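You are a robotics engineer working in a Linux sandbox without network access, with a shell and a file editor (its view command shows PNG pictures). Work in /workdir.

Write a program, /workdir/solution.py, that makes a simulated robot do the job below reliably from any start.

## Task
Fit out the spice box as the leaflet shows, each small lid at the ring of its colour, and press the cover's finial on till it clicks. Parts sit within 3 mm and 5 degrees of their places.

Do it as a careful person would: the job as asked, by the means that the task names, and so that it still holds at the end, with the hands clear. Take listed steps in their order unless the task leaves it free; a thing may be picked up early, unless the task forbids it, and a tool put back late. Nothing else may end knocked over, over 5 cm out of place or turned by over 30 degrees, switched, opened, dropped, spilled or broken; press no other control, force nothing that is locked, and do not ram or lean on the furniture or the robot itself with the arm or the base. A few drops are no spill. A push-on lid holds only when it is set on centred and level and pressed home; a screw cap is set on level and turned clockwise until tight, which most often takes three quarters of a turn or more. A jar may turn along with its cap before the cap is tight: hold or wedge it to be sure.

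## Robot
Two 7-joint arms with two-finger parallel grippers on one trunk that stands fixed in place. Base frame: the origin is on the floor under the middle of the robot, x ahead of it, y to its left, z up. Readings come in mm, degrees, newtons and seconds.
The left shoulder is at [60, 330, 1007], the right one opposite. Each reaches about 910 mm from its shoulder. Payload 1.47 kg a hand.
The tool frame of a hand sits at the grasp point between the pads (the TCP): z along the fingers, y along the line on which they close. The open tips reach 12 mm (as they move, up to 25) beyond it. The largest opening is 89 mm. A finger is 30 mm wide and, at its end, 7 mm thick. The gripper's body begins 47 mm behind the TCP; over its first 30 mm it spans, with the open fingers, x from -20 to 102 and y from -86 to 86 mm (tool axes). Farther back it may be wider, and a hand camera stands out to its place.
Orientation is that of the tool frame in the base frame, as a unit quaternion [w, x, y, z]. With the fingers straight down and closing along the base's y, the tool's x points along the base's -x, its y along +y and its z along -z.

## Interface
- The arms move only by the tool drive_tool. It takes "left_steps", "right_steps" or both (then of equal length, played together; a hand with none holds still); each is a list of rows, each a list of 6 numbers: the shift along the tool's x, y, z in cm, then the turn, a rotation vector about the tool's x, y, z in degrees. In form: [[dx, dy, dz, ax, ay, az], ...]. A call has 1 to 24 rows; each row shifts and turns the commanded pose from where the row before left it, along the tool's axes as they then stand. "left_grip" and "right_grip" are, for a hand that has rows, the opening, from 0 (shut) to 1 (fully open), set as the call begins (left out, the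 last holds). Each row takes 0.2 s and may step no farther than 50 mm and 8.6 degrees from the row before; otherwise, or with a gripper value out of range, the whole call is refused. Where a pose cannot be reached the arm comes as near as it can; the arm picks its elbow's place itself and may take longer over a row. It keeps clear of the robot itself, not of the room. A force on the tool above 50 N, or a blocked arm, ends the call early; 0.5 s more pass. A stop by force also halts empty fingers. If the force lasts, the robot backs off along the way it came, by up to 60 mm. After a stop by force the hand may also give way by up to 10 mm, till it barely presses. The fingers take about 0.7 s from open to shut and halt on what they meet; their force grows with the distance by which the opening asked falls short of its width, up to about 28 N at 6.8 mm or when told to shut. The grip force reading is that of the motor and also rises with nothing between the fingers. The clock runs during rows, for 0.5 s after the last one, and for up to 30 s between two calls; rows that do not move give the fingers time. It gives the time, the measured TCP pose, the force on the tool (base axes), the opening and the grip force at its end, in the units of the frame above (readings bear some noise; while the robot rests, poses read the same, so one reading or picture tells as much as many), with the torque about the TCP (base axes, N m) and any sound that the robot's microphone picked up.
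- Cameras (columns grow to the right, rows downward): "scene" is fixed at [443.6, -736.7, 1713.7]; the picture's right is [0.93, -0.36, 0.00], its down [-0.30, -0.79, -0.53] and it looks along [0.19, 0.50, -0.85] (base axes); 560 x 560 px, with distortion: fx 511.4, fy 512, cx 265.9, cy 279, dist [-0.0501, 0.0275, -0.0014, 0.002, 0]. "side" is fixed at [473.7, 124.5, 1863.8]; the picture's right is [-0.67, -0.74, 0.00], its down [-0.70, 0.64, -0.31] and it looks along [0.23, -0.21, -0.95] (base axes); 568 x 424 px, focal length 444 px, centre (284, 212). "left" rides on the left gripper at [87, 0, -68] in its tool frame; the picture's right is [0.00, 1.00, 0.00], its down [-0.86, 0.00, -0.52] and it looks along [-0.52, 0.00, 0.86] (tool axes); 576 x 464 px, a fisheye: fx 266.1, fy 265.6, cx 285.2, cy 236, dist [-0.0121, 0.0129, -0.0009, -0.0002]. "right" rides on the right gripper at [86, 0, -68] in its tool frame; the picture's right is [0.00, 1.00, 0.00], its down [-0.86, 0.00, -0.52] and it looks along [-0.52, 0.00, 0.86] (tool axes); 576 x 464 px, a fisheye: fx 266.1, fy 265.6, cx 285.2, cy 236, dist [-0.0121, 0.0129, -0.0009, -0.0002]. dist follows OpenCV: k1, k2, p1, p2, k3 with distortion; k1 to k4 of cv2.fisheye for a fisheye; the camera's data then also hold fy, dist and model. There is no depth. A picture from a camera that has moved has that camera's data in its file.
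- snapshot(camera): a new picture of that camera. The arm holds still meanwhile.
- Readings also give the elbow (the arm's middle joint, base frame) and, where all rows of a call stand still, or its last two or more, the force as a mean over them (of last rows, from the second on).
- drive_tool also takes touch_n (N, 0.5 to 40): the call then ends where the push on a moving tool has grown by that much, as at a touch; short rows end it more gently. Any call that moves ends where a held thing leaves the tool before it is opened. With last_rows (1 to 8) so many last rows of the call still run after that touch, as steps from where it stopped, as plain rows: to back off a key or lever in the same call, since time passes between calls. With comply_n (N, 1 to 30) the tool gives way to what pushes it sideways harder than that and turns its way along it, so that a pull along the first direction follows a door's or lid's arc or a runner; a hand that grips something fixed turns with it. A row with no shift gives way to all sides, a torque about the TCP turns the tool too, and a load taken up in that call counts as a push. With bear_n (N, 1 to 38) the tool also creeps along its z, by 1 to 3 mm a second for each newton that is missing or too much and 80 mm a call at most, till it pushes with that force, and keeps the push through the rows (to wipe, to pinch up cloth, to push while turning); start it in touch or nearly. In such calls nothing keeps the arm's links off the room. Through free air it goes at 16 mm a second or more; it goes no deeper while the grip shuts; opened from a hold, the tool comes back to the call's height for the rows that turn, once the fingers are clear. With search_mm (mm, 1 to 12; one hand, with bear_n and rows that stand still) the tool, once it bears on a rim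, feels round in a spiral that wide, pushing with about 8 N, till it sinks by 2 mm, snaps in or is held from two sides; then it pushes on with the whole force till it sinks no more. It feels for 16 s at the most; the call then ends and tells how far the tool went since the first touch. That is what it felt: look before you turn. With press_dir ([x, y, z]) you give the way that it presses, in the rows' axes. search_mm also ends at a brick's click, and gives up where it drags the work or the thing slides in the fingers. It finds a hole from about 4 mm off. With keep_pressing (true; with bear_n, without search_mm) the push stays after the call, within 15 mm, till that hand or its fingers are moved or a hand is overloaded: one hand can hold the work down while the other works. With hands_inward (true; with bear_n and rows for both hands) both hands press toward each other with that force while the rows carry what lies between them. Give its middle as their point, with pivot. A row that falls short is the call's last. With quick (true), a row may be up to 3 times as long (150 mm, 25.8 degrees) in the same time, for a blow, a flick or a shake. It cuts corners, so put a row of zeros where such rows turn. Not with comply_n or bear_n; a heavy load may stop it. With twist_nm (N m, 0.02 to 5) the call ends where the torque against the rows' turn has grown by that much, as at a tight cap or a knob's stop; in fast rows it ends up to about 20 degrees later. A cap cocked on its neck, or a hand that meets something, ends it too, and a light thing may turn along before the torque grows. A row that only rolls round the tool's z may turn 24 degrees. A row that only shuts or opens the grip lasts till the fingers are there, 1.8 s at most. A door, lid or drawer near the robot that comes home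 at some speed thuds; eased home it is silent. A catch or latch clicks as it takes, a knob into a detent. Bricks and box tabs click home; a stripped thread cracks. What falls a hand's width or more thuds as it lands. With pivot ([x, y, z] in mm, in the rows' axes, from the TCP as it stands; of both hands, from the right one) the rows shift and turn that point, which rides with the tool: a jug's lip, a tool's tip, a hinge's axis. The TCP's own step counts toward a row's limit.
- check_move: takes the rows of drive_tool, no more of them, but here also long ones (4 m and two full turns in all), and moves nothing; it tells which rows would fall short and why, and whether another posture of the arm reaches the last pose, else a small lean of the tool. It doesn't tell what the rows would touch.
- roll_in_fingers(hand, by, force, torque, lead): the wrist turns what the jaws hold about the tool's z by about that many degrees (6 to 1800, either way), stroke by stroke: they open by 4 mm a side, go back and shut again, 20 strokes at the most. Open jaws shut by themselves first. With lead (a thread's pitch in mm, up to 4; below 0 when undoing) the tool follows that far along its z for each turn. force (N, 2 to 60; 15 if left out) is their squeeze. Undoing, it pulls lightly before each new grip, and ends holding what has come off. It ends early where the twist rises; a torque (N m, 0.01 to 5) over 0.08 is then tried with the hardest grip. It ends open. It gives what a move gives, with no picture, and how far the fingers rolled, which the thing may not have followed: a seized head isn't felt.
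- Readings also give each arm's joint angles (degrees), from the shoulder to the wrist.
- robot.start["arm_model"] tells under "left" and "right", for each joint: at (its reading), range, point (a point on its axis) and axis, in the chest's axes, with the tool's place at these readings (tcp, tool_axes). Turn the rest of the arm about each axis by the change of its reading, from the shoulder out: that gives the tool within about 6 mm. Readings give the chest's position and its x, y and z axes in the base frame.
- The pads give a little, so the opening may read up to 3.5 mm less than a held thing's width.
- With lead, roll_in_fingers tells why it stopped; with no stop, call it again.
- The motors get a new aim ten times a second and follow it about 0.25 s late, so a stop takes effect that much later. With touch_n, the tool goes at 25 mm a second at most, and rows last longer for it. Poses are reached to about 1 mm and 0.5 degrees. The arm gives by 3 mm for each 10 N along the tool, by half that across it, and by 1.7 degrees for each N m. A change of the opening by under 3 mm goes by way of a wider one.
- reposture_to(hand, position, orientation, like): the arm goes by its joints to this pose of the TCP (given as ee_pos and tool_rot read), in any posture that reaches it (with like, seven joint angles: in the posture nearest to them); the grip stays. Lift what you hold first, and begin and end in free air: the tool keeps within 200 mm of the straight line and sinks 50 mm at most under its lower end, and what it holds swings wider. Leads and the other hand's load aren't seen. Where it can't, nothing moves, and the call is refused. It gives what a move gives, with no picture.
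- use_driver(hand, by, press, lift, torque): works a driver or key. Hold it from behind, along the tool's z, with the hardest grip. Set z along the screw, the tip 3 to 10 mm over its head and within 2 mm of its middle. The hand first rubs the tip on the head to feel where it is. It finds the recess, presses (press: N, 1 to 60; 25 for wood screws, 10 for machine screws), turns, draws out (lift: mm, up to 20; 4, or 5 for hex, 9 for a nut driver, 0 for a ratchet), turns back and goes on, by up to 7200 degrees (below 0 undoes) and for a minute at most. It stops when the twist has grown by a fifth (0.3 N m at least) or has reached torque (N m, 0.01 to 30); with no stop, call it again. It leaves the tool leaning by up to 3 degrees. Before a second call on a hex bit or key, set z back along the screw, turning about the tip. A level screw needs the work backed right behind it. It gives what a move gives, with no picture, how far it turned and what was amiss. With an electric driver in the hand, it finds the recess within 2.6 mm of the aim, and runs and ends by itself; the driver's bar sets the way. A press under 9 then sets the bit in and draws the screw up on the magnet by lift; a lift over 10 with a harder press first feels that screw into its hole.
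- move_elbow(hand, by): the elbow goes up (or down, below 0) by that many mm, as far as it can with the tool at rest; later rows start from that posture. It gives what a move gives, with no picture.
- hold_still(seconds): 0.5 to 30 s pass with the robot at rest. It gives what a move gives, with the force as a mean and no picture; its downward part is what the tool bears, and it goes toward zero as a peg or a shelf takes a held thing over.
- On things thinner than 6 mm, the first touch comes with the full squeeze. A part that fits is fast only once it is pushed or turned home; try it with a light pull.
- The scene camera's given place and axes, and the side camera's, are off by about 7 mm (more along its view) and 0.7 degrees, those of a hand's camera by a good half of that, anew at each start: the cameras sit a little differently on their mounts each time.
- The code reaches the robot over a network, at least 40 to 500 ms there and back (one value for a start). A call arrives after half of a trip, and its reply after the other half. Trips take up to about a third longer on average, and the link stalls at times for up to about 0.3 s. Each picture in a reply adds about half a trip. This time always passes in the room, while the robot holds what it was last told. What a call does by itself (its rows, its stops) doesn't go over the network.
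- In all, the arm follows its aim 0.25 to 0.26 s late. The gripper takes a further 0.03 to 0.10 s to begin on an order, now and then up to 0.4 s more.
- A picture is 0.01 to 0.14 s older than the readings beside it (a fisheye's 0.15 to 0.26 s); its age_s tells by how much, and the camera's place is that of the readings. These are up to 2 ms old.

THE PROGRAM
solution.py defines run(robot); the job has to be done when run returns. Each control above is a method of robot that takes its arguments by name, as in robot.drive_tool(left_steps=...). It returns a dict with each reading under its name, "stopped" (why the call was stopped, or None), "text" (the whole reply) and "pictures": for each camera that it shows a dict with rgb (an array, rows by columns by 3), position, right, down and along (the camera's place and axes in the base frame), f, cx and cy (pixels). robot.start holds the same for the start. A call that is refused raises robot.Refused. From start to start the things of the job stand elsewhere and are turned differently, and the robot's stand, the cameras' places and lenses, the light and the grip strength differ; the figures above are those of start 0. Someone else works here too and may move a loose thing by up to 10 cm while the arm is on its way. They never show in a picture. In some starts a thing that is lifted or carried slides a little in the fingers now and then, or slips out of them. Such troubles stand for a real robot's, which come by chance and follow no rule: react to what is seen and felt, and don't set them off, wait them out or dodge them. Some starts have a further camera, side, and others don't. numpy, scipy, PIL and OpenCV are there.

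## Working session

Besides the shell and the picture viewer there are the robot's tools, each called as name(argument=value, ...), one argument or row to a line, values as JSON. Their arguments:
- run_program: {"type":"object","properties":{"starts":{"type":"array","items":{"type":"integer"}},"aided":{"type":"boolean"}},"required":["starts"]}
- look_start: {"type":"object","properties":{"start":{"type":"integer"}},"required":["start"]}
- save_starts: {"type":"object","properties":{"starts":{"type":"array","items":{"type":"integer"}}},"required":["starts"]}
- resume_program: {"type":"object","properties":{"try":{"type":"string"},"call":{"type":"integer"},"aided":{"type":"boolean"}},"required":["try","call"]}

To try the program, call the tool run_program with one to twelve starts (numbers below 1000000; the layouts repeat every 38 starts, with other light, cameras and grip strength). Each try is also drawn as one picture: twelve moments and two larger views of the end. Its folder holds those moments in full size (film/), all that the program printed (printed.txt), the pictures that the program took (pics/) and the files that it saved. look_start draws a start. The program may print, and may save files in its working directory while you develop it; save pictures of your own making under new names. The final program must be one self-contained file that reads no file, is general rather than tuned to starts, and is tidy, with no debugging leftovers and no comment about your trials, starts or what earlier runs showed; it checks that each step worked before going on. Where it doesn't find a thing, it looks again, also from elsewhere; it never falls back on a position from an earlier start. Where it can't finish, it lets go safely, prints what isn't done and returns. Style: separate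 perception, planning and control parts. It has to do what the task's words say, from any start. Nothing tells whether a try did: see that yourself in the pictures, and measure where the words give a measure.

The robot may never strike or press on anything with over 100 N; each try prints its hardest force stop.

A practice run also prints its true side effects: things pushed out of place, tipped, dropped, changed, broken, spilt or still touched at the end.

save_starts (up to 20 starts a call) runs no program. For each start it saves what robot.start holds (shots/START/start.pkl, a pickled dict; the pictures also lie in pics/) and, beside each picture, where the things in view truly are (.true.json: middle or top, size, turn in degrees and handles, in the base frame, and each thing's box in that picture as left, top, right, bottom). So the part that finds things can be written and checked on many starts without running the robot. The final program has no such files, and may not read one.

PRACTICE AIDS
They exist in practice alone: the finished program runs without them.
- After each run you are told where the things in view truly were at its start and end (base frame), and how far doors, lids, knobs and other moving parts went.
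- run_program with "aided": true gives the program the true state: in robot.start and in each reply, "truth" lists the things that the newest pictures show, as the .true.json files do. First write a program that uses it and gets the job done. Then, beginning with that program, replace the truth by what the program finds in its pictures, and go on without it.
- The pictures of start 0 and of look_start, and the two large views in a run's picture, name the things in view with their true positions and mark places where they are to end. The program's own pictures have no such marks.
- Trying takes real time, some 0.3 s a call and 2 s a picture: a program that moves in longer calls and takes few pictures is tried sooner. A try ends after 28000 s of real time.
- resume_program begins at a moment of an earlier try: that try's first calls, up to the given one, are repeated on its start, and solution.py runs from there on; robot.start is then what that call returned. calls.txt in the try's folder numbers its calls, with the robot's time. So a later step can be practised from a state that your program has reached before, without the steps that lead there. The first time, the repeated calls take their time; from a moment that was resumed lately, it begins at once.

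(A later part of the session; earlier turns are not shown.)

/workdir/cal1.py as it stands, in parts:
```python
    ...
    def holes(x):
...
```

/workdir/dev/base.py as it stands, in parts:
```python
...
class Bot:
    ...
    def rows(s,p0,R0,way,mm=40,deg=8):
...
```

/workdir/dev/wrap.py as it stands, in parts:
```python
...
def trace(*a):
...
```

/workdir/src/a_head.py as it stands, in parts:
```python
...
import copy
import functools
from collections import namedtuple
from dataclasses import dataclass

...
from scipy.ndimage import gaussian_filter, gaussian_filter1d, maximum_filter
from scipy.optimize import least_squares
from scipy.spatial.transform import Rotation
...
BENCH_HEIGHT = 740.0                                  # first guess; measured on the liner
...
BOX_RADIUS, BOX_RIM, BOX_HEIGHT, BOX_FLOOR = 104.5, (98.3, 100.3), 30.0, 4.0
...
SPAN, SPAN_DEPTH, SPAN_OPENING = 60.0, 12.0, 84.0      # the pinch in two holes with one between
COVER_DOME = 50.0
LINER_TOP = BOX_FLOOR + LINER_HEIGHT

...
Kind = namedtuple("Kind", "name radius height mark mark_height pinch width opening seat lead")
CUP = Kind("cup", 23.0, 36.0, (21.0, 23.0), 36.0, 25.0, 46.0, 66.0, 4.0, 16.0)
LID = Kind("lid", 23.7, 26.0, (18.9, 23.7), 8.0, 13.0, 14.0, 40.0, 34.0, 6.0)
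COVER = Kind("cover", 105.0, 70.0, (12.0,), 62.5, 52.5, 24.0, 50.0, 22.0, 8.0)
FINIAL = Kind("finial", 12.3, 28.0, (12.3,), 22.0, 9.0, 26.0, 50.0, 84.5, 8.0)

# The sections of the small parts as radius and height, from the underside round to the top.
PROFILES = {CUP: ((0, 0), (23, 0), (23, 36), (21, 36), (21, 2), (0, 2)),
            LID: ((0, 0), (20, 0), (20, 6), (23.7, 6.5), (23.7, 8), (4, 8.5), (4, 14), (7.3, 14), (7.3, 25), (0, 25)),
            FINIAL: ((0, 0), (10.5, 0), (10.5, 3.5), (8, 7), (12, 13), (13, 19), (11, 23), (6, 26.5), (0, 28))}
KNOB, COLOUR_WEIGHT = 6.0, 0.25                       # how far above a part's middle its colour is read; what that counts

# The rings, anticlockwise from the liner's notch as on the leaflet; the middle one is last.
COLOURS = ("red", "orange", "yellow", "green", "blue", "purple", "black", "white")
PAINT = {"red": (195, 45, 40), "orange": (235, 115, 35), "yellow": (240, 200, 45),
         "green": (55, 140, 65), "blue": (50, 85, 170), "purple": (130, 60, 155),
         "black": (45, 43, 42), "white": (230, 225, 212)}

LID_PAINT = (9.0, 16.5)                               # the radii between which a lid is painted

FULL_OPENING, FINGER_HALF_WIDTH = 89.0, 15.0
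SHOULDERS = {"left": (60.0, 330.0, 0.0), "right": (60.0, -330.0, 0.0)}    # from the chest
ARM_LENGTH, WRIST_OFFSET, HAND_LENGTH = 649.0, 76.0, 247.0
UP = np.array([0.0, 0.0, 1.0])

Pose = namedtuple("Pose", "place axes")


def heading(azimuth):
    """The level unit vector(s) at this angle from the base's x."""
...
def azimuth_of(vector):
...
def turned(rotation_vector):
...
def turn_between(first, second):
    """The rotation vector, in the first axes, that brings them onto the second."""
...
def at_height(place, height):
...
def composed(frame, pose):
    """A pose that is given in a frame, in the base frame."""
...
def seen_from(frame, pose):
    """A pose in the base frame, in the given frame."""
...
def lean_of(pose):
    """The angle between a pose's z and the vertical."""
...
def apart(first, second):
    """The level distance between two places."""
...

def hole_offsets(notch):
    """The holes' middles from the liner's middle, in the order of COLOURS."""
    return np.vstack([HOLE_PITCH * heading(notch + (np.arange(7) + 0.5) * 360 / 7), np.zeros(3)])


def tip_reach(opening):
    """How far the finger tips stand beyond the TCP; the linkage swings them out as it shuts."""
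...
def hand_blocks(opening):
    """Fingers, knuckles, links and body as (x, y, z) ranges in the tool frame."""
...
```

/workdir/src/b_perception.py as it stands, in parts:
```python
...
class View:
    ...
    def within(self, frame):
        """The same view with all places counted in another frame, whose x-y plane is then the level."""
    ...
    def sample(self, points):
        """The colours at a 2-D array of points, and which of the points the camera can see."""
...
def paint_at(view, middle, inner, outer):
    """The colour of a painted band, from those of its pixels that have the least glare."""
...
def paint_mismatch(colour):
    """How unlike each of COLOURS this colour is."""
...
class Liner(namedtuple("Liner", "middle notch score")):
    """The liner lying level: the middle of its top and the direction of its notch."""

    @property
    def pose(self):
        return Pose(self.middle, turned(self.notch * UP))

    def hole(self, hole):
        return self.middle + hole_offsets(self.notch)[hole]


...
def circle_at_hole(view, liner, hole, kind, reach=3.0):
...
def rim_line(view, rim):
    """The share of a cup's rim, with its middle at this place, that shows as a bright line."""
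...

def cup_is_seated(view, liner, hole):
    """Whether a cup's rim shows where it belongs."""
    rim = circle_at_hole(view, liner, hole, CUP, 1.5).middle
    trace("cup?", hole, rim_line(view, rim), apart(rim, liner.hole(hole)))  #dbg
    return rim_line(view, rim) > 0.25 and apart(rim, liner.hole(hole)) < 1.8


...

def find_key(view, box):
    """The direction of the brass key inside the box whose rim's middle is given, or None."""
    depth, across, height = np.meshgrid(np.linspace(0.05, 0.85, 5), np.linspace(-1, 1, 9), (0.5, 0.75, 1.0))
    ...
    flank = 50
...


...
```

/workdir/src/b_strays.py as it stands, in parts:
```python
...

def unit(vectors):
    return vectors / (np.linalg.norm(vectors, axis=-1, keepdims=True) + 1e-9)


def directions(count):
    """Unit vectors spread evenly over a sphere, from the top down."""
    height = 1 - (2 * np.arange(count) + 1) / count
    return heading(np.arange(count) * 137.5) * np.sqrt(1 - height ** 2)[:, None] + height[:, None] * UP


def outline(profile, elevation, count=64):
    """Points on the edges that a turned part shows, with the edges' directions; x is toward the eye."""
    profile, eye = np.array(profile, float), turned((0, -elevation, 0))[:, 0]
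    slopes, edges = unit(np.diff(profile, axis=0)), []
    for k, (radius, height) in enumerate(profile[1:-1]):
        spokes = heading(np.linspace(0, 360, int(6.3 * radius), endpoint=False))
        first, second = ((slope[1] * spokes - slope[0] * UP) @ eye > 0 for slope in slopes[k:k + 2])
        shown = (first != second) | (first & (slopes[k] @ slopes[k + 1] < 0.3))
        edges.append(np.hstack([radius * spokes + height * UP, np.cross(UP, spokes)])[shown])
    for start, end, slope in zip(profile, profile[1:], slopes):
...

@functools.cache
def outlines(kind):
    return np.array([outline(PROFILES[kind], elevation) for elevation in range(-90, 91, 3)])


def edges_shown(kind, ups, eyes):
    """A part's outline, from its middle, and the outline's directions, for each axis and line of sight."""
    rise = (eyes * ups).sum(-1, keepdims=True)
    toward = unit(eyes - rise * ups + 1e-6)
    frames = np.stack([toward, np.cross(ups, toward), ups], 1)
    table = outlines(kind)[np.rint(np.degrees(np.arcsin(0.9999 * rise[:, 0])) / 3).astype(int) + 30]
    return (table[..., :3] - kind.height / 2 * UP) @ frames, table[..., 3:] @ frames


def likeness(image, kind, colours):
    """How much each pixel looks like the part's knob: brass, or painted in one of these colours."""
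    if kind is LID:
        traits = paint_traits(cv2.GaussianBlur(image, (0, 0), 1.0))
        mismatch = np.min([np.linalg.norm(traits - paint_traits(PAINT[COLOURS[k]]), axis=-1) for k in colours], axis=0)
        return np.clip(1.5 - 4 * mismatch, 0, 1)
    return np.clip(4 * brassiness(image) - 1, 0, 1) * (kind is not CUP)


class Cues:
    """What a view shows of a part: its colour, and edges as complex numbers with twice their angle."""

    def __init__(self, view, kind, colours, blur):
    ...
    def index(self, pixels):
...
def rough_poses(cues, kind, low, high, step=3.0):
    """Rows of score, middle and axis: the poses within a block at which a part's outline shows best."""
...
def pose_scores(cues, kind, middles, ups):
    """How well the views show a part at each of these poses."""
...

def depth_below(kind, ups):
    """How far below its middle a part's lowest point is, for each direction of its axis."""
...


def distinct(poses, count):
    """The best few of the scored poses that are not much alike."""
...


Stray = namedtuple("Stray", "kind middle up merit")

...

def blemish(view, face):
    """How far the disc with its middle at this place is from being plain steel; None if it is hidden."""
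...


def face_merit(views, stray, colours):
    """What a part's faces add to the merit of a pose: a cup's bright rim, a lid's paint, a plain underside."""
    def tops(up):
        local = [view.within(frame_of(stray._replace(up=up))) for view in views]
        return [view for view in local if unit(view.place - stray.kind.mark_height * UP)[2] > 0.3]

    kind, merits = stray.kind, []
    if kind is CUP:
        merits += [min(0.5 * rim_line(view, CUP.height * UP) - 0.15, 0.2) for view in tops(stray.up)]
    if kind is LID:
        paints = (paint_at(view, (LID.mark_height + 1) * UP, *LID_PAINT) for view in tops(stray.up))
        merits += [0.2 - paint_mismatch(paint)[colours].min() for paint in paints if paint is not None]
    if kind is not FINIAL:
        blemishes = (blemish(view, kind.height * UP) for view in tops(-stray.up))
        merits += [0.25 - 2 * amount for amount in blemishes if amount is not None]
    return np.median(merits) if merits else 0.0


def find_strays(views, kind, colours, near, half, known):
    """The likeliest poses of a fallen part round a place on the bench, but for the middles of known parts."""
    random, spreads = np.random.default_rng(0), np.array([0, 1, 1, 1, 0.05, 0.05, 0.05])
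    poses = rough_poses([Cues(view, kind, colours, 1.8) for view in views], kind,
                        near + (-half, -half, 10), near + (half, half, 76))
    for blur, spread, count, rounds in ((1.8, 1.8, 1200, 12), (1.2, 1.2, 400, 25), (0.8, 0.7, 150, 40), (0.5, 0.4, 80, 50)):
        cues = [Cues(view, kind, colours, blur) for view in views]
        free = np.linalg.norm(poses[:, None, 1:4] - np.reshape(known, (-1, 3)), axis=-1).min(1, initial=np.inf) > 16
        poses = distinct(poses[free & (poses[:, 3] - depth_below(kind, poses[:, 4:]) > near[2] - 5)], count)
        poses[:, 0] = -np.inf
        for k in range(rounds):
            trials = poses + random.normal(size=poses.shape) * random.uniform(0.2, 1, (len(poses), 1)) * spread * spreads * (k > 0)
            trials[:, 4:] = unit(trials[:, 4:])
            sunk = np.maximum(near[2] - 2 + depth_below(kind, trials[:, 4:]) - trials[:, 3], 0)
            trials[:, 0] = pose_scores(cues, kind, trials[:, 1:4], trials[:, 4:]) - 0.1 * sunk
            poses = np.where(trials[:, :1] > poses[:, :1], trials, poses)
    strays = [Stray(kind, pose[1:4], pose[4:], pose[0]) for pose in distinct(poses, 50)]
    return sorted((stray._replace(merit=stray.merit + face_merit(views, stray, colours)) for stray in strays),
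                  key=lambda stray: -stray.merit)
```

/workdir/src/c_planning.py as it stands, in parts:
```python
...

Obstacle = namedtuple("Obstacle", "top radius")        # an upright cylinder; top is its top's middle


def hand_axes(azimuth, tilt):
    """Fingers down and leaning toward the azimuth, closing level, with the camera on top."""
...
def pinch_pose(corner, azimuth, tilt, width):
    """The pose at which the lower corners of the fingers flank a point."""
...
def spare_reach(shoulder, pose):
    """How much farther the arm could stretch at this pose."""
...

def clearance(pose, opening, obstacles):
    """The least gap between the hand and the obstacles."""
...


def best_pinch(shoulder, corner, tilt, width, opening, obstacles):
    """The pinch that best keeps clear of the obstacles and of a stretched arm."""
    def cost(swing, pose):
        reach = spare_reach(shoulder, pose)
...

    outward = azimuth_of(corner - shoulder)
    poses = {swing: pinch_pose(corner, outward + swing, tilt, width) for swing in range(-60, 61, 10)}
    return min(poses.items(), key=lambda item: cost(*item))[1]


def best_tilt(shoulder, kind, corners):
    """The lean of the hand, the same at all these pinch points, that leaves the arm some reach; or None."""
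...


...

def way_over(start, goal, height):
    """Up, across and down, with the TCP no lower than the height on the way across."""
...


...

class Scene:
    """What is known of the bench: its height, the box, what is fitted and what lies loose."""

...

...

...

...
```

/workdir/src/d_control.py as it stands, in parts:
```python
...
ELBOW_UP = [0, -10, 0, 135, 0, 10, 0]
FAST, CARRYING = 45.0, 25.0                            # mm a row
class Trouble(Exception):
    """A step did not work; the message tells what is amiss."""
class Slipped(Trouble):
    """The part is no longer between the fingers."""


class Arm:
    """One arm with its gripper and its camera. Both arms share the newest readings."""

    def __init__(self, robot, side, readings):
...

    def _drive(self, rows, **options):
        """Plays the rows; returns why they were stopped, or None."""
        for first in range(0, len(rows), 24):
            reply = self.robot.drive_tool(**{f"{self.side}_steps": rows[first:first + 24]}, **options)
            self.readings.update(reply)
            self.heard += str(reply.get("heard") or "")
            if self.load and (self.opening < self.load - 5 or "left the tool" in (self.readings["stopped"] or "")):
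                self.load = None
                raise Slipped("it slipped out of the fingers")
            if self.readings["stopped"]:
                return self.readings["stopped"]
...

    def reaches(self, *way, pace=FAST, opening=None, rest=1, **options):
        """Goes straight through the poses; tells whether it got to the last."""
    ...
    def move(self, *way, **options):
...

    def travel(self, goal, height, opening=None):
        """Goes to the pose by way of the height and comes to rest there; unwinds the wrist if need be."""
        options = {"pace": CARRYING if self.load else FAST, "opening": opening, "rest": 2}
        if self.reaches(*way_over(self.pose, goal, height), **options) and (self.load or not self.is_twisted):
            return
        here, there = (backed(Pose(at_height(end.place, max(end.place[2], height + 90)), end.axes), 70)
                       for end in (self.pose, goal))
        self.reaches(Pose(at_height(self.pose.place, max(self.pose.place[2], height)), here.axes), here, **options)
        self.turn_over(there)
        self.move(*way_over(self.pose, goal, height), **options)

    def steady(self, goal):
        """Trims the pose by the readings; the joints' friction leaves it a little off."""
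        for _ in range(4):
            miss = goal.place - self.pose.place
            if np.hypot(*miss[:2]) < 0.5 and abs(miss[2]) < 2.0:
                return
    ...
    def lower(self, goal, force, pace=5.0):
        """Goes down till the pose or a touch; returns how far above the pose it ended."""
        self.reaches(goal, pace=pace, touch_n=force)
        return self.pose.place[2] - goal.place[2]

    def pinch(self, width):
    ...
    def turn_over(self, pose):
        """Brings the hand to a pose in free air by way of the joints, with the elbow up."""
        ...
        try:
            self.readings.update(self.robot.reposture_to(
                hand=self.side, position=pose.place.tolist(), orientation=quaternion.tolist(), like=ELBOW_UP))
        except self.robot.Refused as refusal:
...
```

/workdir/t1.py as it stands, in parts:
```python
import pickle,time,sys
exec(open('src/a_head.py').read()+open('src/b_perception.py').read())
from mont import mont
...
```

```bash
cd /workdir && rm -rf src_v2 && cp -r src src_v2 && python3 - <<'EOF'
import re
def edit(path, pairs):
    s=open(path).read()
    for a,b in pairs:
        if isinstance(a,tuple):
            i=s.index(a[0]); j=s.index(a[1],i) if a[1] else len(s); s=s[:i]+b+s[j:]
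        else:
            assert s.count(a)==1,(path,a,s.count(a)); s=s.replace(a,b)
    open(path,'w').write(s)

edit('src/a_head.py',[
 ("from scipy.optimize import least_squares","from scipy.optimize import least_squares, linear_sum_assignment"),
 (("\n# The sections of the small","\n# The rings, anti"),'''BOSS = Kind("boss", 15.0, 20.0, (12.0,), 12.5, 2.5, 24.0, 50.0, 72.0, 0.0)    # the brass top of the cover
CONTENTS = (None, CUP, LID)                           # what a hole shows as it is filled

# The parts' sections as radius and height, from the underside round to the top.
PROFILES = {CUP: ((0, 0), (23, 0), (23, 36), (21, 36), (21, 2), (0, 2)),
            LID: ((0, 0), (20, 0), (20, 6), (23.7, 6.5), (23.7, 8), (4, 8.5), (4, 14), (7.3, 14), (7.3, 25), (0, 25)),
            FINIAL: ((0, 0), (10.5, 0), (10.5, 3.5), (8, 7), (12, 13), (13, 19), (11, 23), (6, 26.5), (0, 28)),
            BOSS: ((0, 0), (15, 0), (12, 3), (12, 12.5), (3.5, 12.5), (3.5, 20), (0, 20)),
            COVER: ((0, 0), (105, 0), (105, 25), (60, 44), (15, 50), (12, 50), (12, 62.5), (0, 70))}
# Where a fallen part may be pinched: how far along its axis from its middle, and how wide it is there.
WAISTS = {CUP: ((0, 46.0), (9, 46.0), (-9, 46.0)), LID: ((6.5, 14.0), (-6, 47.0)),
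          FINIAL: ((3, 26.0),), COVER: ((24, 24.0),)}
'''),
 ("COVER_DOME = 50.0\n","COVER_STEPS = ((105.0, 40.0), (75.0, 50.0), (15.0, 70.0))    # radii and heights of cylinders that hold it\n"),
 ('Pose = namedtuple("Pose", "place axes")\n','''Pose = namedtuple("Pose", "place axes")
Obstacle = namedtuple("Obstacle", "top radius")        # an upright cylinder; top is its top's middle
'''),
 ('''def hole_offsets(notch):''','''def unit(vectors):
    return vectors / (np.linalg.norm(vectors, axis=-1, keepdims=True) + 1e-9)


def gaps(points, obstacles):
    """How far each point is outside the nearest of the obstacles."""
    gap = np.full(len(points), np.inf)
    for top, radius in obstacles:
        gap = np.minimum(gap, np.maximum(np.hypot(*(points[:, :2] - top[:2]).T) - radius, points[:, 2] - top[2]))
    return gap


def depth_below(kind, ups):
    """How far below its middle a part's lowest point is, for each direction of its axis."""
    slant = np.hypot(ups[..., 0], ups[..., 1])
    return np.max([radius * slant - (height - kind.height / 2) * ups[..., 2] for radius, height in PROFILES[kind]], axis=0)


def hole_offsets(notch):'''),
])

edit('src/b_perception.py',[
 (("def cup_is_seated","def find_key"),'''def hole_merits(view, liner, hole):
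    """How well a hole shows each of CONTENTS, the lid being of its ring's colour; None if it is hidden."""
    middle = liner.hole(hole)
    if view.sample(middle + 20 * UP + CUP.radius * heading(np.arange(0, 360, 10.0))[:, None])[1].mean() < 0.75:
        return None
    ring, cup, lid = circles = [circle_at_hole(view, liner, hole, kind, 1.5) for kind in CONTENTS]
    mismatch = paint_mismatch(paint_at(view, lid.middle + UP, *LID_PAINT))
    return (np.array([circle.score - 0.1 * max(apart(circle.middle, middle) - 1.0, 0) for circle in circles])
            + (-0.2, 0.3 * (rim_line(view, cup.middle) - 0.4), mismatch.min() - mismatch[hole]
               - max(mismatch[hole] - 0.4, 0)))


def hole_content(views, liner, hole):
    """What a hole most likely shows, how well, and by how much better than anything else."""
    merits = [merit for merit in (hole_merits(view, liner, hole) for view in views) if merit is not None]
    merits = np.mean(merits or [np.zeros(len(CONTENTS))], axis=0)
    second, best = np.argsort(merits)[-2:]
    trace("hole", hole, len(views), merits)  #dbg
    return CONTENTS[best], merits[best], merits[best] - merits[second]


'''),
])

edit('src/b_strays.py',[
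 (("def unit(","def directions"),'''KNOB, COLOUR_WEIGHT = 6.0, 0.25                       # how far above a part's middle its colour is read; what that counts


class Stray(namedtuple("Stray", "kind middle up merit")):
    """A part in any pose: its middle and the direction of its axis."""

    @property
    def pose(self):
        """The frame at the middle of its underside, with z along its axis."""
        first = unit(np.cross(self.up, (0.01, 1.0, 0.02)))
        return Pose(self.middle - self.kind.height / 2 * self.up,
                    np.column_stack([first, np.cross(self.up, first), self.up]))


'''),
 (("def depth_below","def distinct"),""),
 (('Stray = namedtuple("Stray"','def blemish'),""),
 (("def face_merit",None),'''def face_merit(views, stray, colours):
    """What a part's faces add to the merit of a pose: a cup's bright rim; a lid's paint or its plain underside."""
    kind = stray.kind
    tops, bottoms = ([view for view in (view.within(stray._replace(up=up).pose) for view in views)
                      if unit(view.place - kind.mark_height * UP)[2] > 0.3] for up in (stray.up, -stray.up))
    merits = []
    if kind is CUP:
        merits += [min(0.5 * rim_line(view, CUP.height * UP) - 0.15, 0.2) for view in tops]
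        merits += [0.08 - rim_line(view, CUP.height * UP) for view in bottoms]
    if kind is LID:
        paints = (paint_at(view, (LID.mark_height + 1) * UP, *LID_PAINT) for view in tops)
        merits += [0.2 - paint_mismatch(paint)[colours].min() for paint in paints if paint is not None]
        blemishes = (blemish(view, LID.height * UP) for view in bottoms)
        merits += [0.25 - 2 * amount for amount in blemishes if amount is not None]
    return np.median(merits) if merits else 0.0


def find_strays(views, kind, colours, low, high, taken):
    """The likeliest poses of a fallen part, well apart, in a block on the bench but outside the taken places."""
    random, spreads = np.random.default_rng(0), np.array([0, 1, 1, 1, 0.05, 0.05, 0.05])

    def sunk(poses):
        return np.maximum(low[2] - 2 + depth_below(kind, poses[:, 4:]) - poses[:, 3], 0)

    def possible(poses):
        return poses[(gaps(poses[:, 1:4], taken) > 0) & (sunk(poses) < 3)]

    poses = rough_poses([Cues(view, kind, colours, 1.8) for view in views], kind, low + 10 * UP, high)
    for blur, spread, count, rounds in ((1.8, 1.8, 1200, 12), (1.2, 1.2, 400, 25), (0.8, 0.7, 150, 40), (0.5, 0.4, 80, 50)):
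        cues, poses = [Cues(view, kind, colours, blur) for view in views], distinct(possible(poses), count)
        poses[:, 0] = -np.inf
        for k in range(rounds):
            sizes = random.uniform(0.2, 1, (len(poses), 1)) * spread * min(k, 1)
            trials = poses + random.normal(size=poses.shape) * sizes * spreads
            trials[:, 4:] = unit(trials[:, 4:])
            trials[:, 0] = pose_scores(cues, kind, trials[:, 1:4], trials[:, 4:]) - 0.1 * sunk(trials)
            poses = np.where(trials[:, :1] > poses[:, :1], trials, poses)
    strays = [Stray(kind, pose[1:4], pose[4:], pose[0]) for pose in distinct(possible(poses), 50)]
    strays = sorted((stray._replace(merit=stray.merit + face_merit(views, stray, colours)) for stray in strays),
                    key=lambda stray: -stray.merit)
    trace("strays", kind.name, *[(round(s.merit, 2), s.middle.round(), round(lean_of(s.pose)), round(azimuth_of(s.up))) for s in strays[:4]])  #dbg
    return [stray for k, stray in enumerate(strays) if all(apart(stray.middle, other.middle) > 25 for other in strays[:k])]
'''),
])

edit('src/c_planning.py',[
 ('''Obstacle = namedtuple("Obstacle", "top radius")        # an upright cylinder; top is its top's middle
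''','''WRIST_BLOCKS = (((20, 102), (-45, 45), (-100, -47)), ((-50, 50), (-50, 50), (-HAND_LENGTH, -77)))
PAD_SPOTS = ((0, 12), (0, 5), (-10, 5), (10, 5))       # across a finger and back from its tip, the surest first
SETTING_TILTS = (-30, 58)                              # the leans of the hand that keep it off the bench

# A pinch on a fallen part: what it costs, the tool's pose and the part's width.
Pinch = namedtuple("Pinch", "cost pose width")
'''),
 (("def clearance","def best_pinch"),'''@functools.cache
def hand_points(opening):
    """Points all over the hand, in the tool frame."""
    return np.vstack([np.stack(np.meshgrid(*(np.linspace(*span, 5) for span in block)), -1).reshape(-1, 3)
                      for block in hand_blocks(opening) + WRIST_BLOCKS])


def hand_at(pose, opening):
    return hand_points(opening) @ pose.axes.T + pose.place


def clearance(pose, opening, obstacles):
    """The least gap between the hand and the obstacles."""
    return gaps(hand_at(pose, opening), obstacles).min()


def pose_cost(shoulder, pose, opening, obstacles):
    """What speaks against a pose: a stretched arm, and little room for the hand."""
    reach = spare_reach(shoulder, pose)
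    if reach < 3:
        return np.inf
    gap = clearance(pose, opening, obstacles)
    return max(0, 30 - reach) / 2 + max(0, 6 - gap) + 20 * max(0, 1.5 - gap)


'''),
 (("    def cost(swing, pose):","def best_tilt"),'''    outward = azimuth_of(corner - shoulder)
    poses = {swing: pinch_pose(corner, outward + swing, tilt, width) for swing in range(-60, 61, 10)}
    return poses[min(poses, key=lambda swing: abs(swing) / 10 + pose_cost(shoulder, poses[swing], opening, obstacles))]


'''),
 ("def way_over(",'''def strain(shoulder, pose):
    """What a pose costs by being turned away from the hand's usual lean."""
    usual = hand_axes(azimuth_of(pose.place - shoulder), 25)
    return (np.linalg.norm(turn_between(usual, pose.axes)) / 50) ** 2


def withdrawn(pose, way):
    return Pose(pose.place - way * pose.axes[:, 2], pose.axes)


def gap_to_part(kind, points):
    """The least gap between a part and points in its frame."""
    radius, height = np.hypot(points[:, 0], points[:, 1]), points[:, 2]
    return min(np.max([radius - max(r0, r1), height - max(h0, h1), min(h0, h1) - height], axis=0).min()
               for (r0, h0), (r1, h1) in zip(PROFILES[kind], PROFILES[kind][1:]))


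def pinches_across(kind):
    """Pinches across the axis of an upright part, in its frame; the cost is that of setting it down so held."""
    for tilt, (along, width), (rank, (across, depth)) in itertools.product(
            range(-130, 151, 10), WAISTS[kind], enumerate(PAD_SPOTS)):
        axes = hand_axes(0, tilt)
        pose = Pose((kind.height / 2 + along) * UP - axes @ (across, 0, tip_reach(width) - depth), axes)
        points = hand_at(pose, width + 4)
        if gap_to_part(kind, points) > 1.5:
            setting = np.clip(tilt, *SETTING_TILTS)
            slant = hand_axes(0, setting) @ axes.T
            drop = -depth_below(kind, slant[:, 2]) - ((points - kind.height / 2 * UP) @ slant[2]).min()
            yield Pinch(rank + abs(tilt - setting) / 4 + max(0, -setting) / 15 + max(0, drop + 2) / 2, pose, width)


def stray_pinch(shoulder, stray, obstacles, failed):
    """The best pinch on a fallen part that is unlike the poses that have failed."""
    best = Pinch(np.inf, None, 0.0)
    frames = [Pose(stray.pose.place, stray.pose.axes @ turned(spin * UP)) for spin in range(0, 360, 12)]
    for pinch, frame in itertools.product(sorted(pinches_across(stray.kind), key=lambda pinch: pinch.cost), frames):
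        pose = composed(frame, pinch.pose)
        cost = pinch.cost + strain(shoulder, pose) + 8 * sum(
            apart(pose.place, other.place) < 25 and np.linalg.norm(turn_between(pose.axes, other.axes)) < 30
            for other in failed)
        if cost < best.cost and lean_of(pose) > 180 - SETTING_TILTS[1]:
            cost += max(pose_cost(shoulder, withdrawn(pose, way), pinch.width + 16, obstacles) for way in (0, 25, 50))
            best = min(best, Pinch(cost, pose, pinch.width), key=lambda pinch: pinch.cost)
    return best


def setting_pose(shoulder, stray, pinch, spot, obstacles):
    """The tool's pose that sets a pinched part on a spot, as near upright as may be; None without room."""
    held = seen_from(pinch.pose, Pose(stray.middle, stray.pose.axes))
    tilt = np.clip(np.degrees(np.arctan2(held.axes[0, 2], -held.axes[2, 2])), *SETTING_TILTS)
    choices = []
    for azimuth in range(0, 360, 15):
        axes = hand_axes(azimuth, tilt)
        pose = Pose(spot + depth_below(stray.kind, axes @ held.axes[:, 2]) * UP - axes @ held.place, axes)
        choices.append((strain(shoulder, pose) + pose_cost(shoulder, pose, pinch.width + 20, obstacles), pose))
    cost, pose = min(choices, key=lambda choice: choice[0])
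    return pose if cost < 5 else None


def way_over('''),
 (("class Scene",None),'''def assign_lids(lids, holes):
    """The lid for each of the holes that one fits, so that the colours agree best."""
    mismatch = np.array([lid.mismatch[holes] for lid in lids]).reshape(len(lids), len(holes))
    return {holes[column]: lids[row] for row, column in zip(*linear_sum_assignment(np.minimum(mismatch, 0.6)))
            if mismatch[row, column] < min(0.55, lids[row].mismatch.min() + 0.15)}


class Scene:
    """What is known of the bench: its height, the box, what is fitted and what stands loose."""

    def __init__(self):
        self.bench = BENCH_HEIGHT
        self.box = None                                # the middle of its rim
        self.liner = None                              # once it is in the box
        self.fitted = [None] * 8                       # the kind of part on top at each hole
        self.plain = [False] * 8                       # whether that was last seen with nothing on it
        self.covered = False
        self.parts = []

    def level(self, place, height):
        return at_height(place, self.bench + height)

    def loose(self, kind):
        return [part for part in self.parts if part.kind is kind]

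    def lacking(self, kind):
        """The holes that still lack a cup, or a lid."""
        return [hole for hole, top in enumerate(self.fitted) if CONTENTS.index(top) < CONTENTS.index(kind)]

    def lids_at_hand(self):
        return assign_lids(self.loose(LID), self.lacking(LID))

    def missing_colours(self):
        return [hole for hole in self.lacking(LID) if hole not in self.lids_at_hand()]

    def is_short_of(self, kind):
        if kind is LID:
            return bool(self.missing_colours())
        return len(self.loose(kind)) < (len(self.lacking(CUP)) if kind is CUP else 1)

    def covers(self):
        """The underside's middle of the cover, if its place is known."""
        return [self.level(self.box, COVER.seat)] if self.covered else [part.place for part in self.loose(COVER)]

    def obstacles(self, without=None):
        """All that stands on the bench but for one loose part, or what is in one hole; the box is last."""
        things = [Obstacle(part.place + height * UP, radius) for part in self.parts if part is not without
                  for radius, height in (COVER_STEPS if part.kind is COVER else [(part.kind.radius, part.kind.height)])]
        for hole, kind in enumerate(self.fitted):
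            if kind and hole != without:
                things.append(Obstacle(self.level(self.liner.hole(hole), CUP.seat + CUP.height + 2 * (kind is LID)), 24.0))
                things += [Obstacle(self.level(self.liner.hole(hole), LID.seat + LID.height), 8.0)] * (kind is LID)
        things += [Obstacle(self.level(self.box, COVER.seat + height), radius) for radius, height in COVER_STEPS] * self.covered
        return things + [Obstacle(self.level(self.box, BOX_HEIGHT), BOX_RADIUS)]

    def taken(self):
        """Where the middle of a fallen part can't be."""
        places = [part.place for part in self.parts if part.kind is not COVER]
        places += [self.liner.hole(hole) for hole in range(8) if self.fitted[hole] and self.plain[hole] and not self.covered]
        return ([Obstacle(self.level(place, 200), 18.0) for place in places]
                + [Obstacle(place + height * UP, radius) for place in self.covers() for radius, height in ((100, 30), (20, 68))])
'''),
])
edit('src/a_head.py',[("import functools\n","import functools\nimport itertools\n")])

edit('src/d_control.py',[
 ('''            reply = self.robot.drive_tool(**{f"{self.side}_steps": rows[first:first + 24]}, **options)
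            self.readings.update(reply)
            self.heard += str(reply.get("heard") or "")
            if self.load and (self.opening < self.load - 5 or "left the tool" in (self.readings["stopped"] or "")):
                self.load = None
                raise Slipped("it slipped out of the fingers")
''','''            self._call(self.robot.drive_tool, **{f"{self.side}_steps": rows[first:first + 24]}, **options)
'''),
 ('''    def _drive(self''','''    def _call(self, control, **arguments):
        try:
            reply = control(**arguments)
        except self.robot.Refused as refusal:
            raise Trouble(f"the {self.side} arm refuses a move: {refusal}") from refusal
        self.readings.update(reply)
        self.heard += str(reply.get("heard") or "")
        if self.load and (self.opening < self.load - 5 or "left the tool" in (reply["stopped"] or "")):
            self.load = None
            raise Slipped(self.pose.place)

    def _drive(self'''),
 ('''    """The part is no longer between the fingers."""
''','''    """The part is no longer between the fingers."""

    def __init__(self, place):
        super().__init__("a part has slipped out of the fingers")
        self.place = place
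'''),
 (('    def travel(self','    def steady'),'''    def travel(self, goal, height, opening=None):
        """Goes to the pose by way of the height and comes to rest there; unwinds the wrist if need be."""
        arrived = self.reaches(*way_over(self.pose, goal, height), pace=self.pace, opening=opening, rest=2)
        if not arrived or (self.is_twisted and not self.load):
            self.swing_to(goal, height, opening)

    def swing_to(self, goal, height, opening=None):
        """Goes to the pose by way of the height, and takes a fresh posture well above that."""
        here, there = (Pose(at_height(end.place - 70 * heading(azimuth_of(end.place - self.shoulder)),
                                      max(end.place[2], height + 90)), end.axes) for end in (self.pose, goal))
        self.reaches(Pose(at_height(self.pose.place, max(self.pose.place[2], height)), here.axes), here,
                     pace=self.pace, opening=opening)
        self.turn_over(there)
        self.move(*way_over(self.pose, goal, height), pace=self.pace, rest=2)

'''),
 ('''    def _call(self''','''    @property
    def pace(self):
        return CARRYING if self.load else FAST

    def _call(self'''),
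 ('''        """Goes down till the pose or a touch; returns how far above the pose it ended."""
        self.reaches(goal, pace=pace, touch_n=force)
''','''        """Goes down till the pose or a touch; returns how far above the pose it ended."""
        if self.reaches(goal, pace=pace, touch_n=force) and self.pose.place[2] > goal.place[2] + 2:
            self.reaches(goal, pace=pace, touch_n=force)
'''),
 (('''        try:
            self.readings.update(self.robot.reposture_to(''','''
    @property
    def is_twisted'''),'''        self._call(self.robot.reposture_to, hand=self.side, position=pose.place.tolist(),
                   orientation=quaternion.tolist(), like=ELBOW_UP)

    def weigh(self):
        """The weight that the tool bears."""
        self._call(self.robot.hold_still, seconds=2.0)
        return -self.readings[f"{self.side}_mean force"][2]
'''),
])
EOF
grep -h -m2 "mean" runs/*/log.txt | head -3 | cut -c1-300; grep -rn "hold_still" dev/*.py src_v1/*.py | head
```

```text
(no output)
```

```bash
cd /workdir && grep -rhI "mean force" --include=*.txt --include=*.py . | sort | uniq -c | sort -rn | head -5 | cut -c1-330
```

```text
     26 _KNOWN = {"stopped", "text", "clock", "chest position", "chest axes", "truth", "pictures"} | {h + "_" + k for h in ("left", "right") for k in ("ee_pos", "tool_rot", "force", "mean force", "moment", "opening", "grip_force", "joint angles", "elbow")}
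      1         return -self.readings[f"{self.side}_mean force"][2]
```

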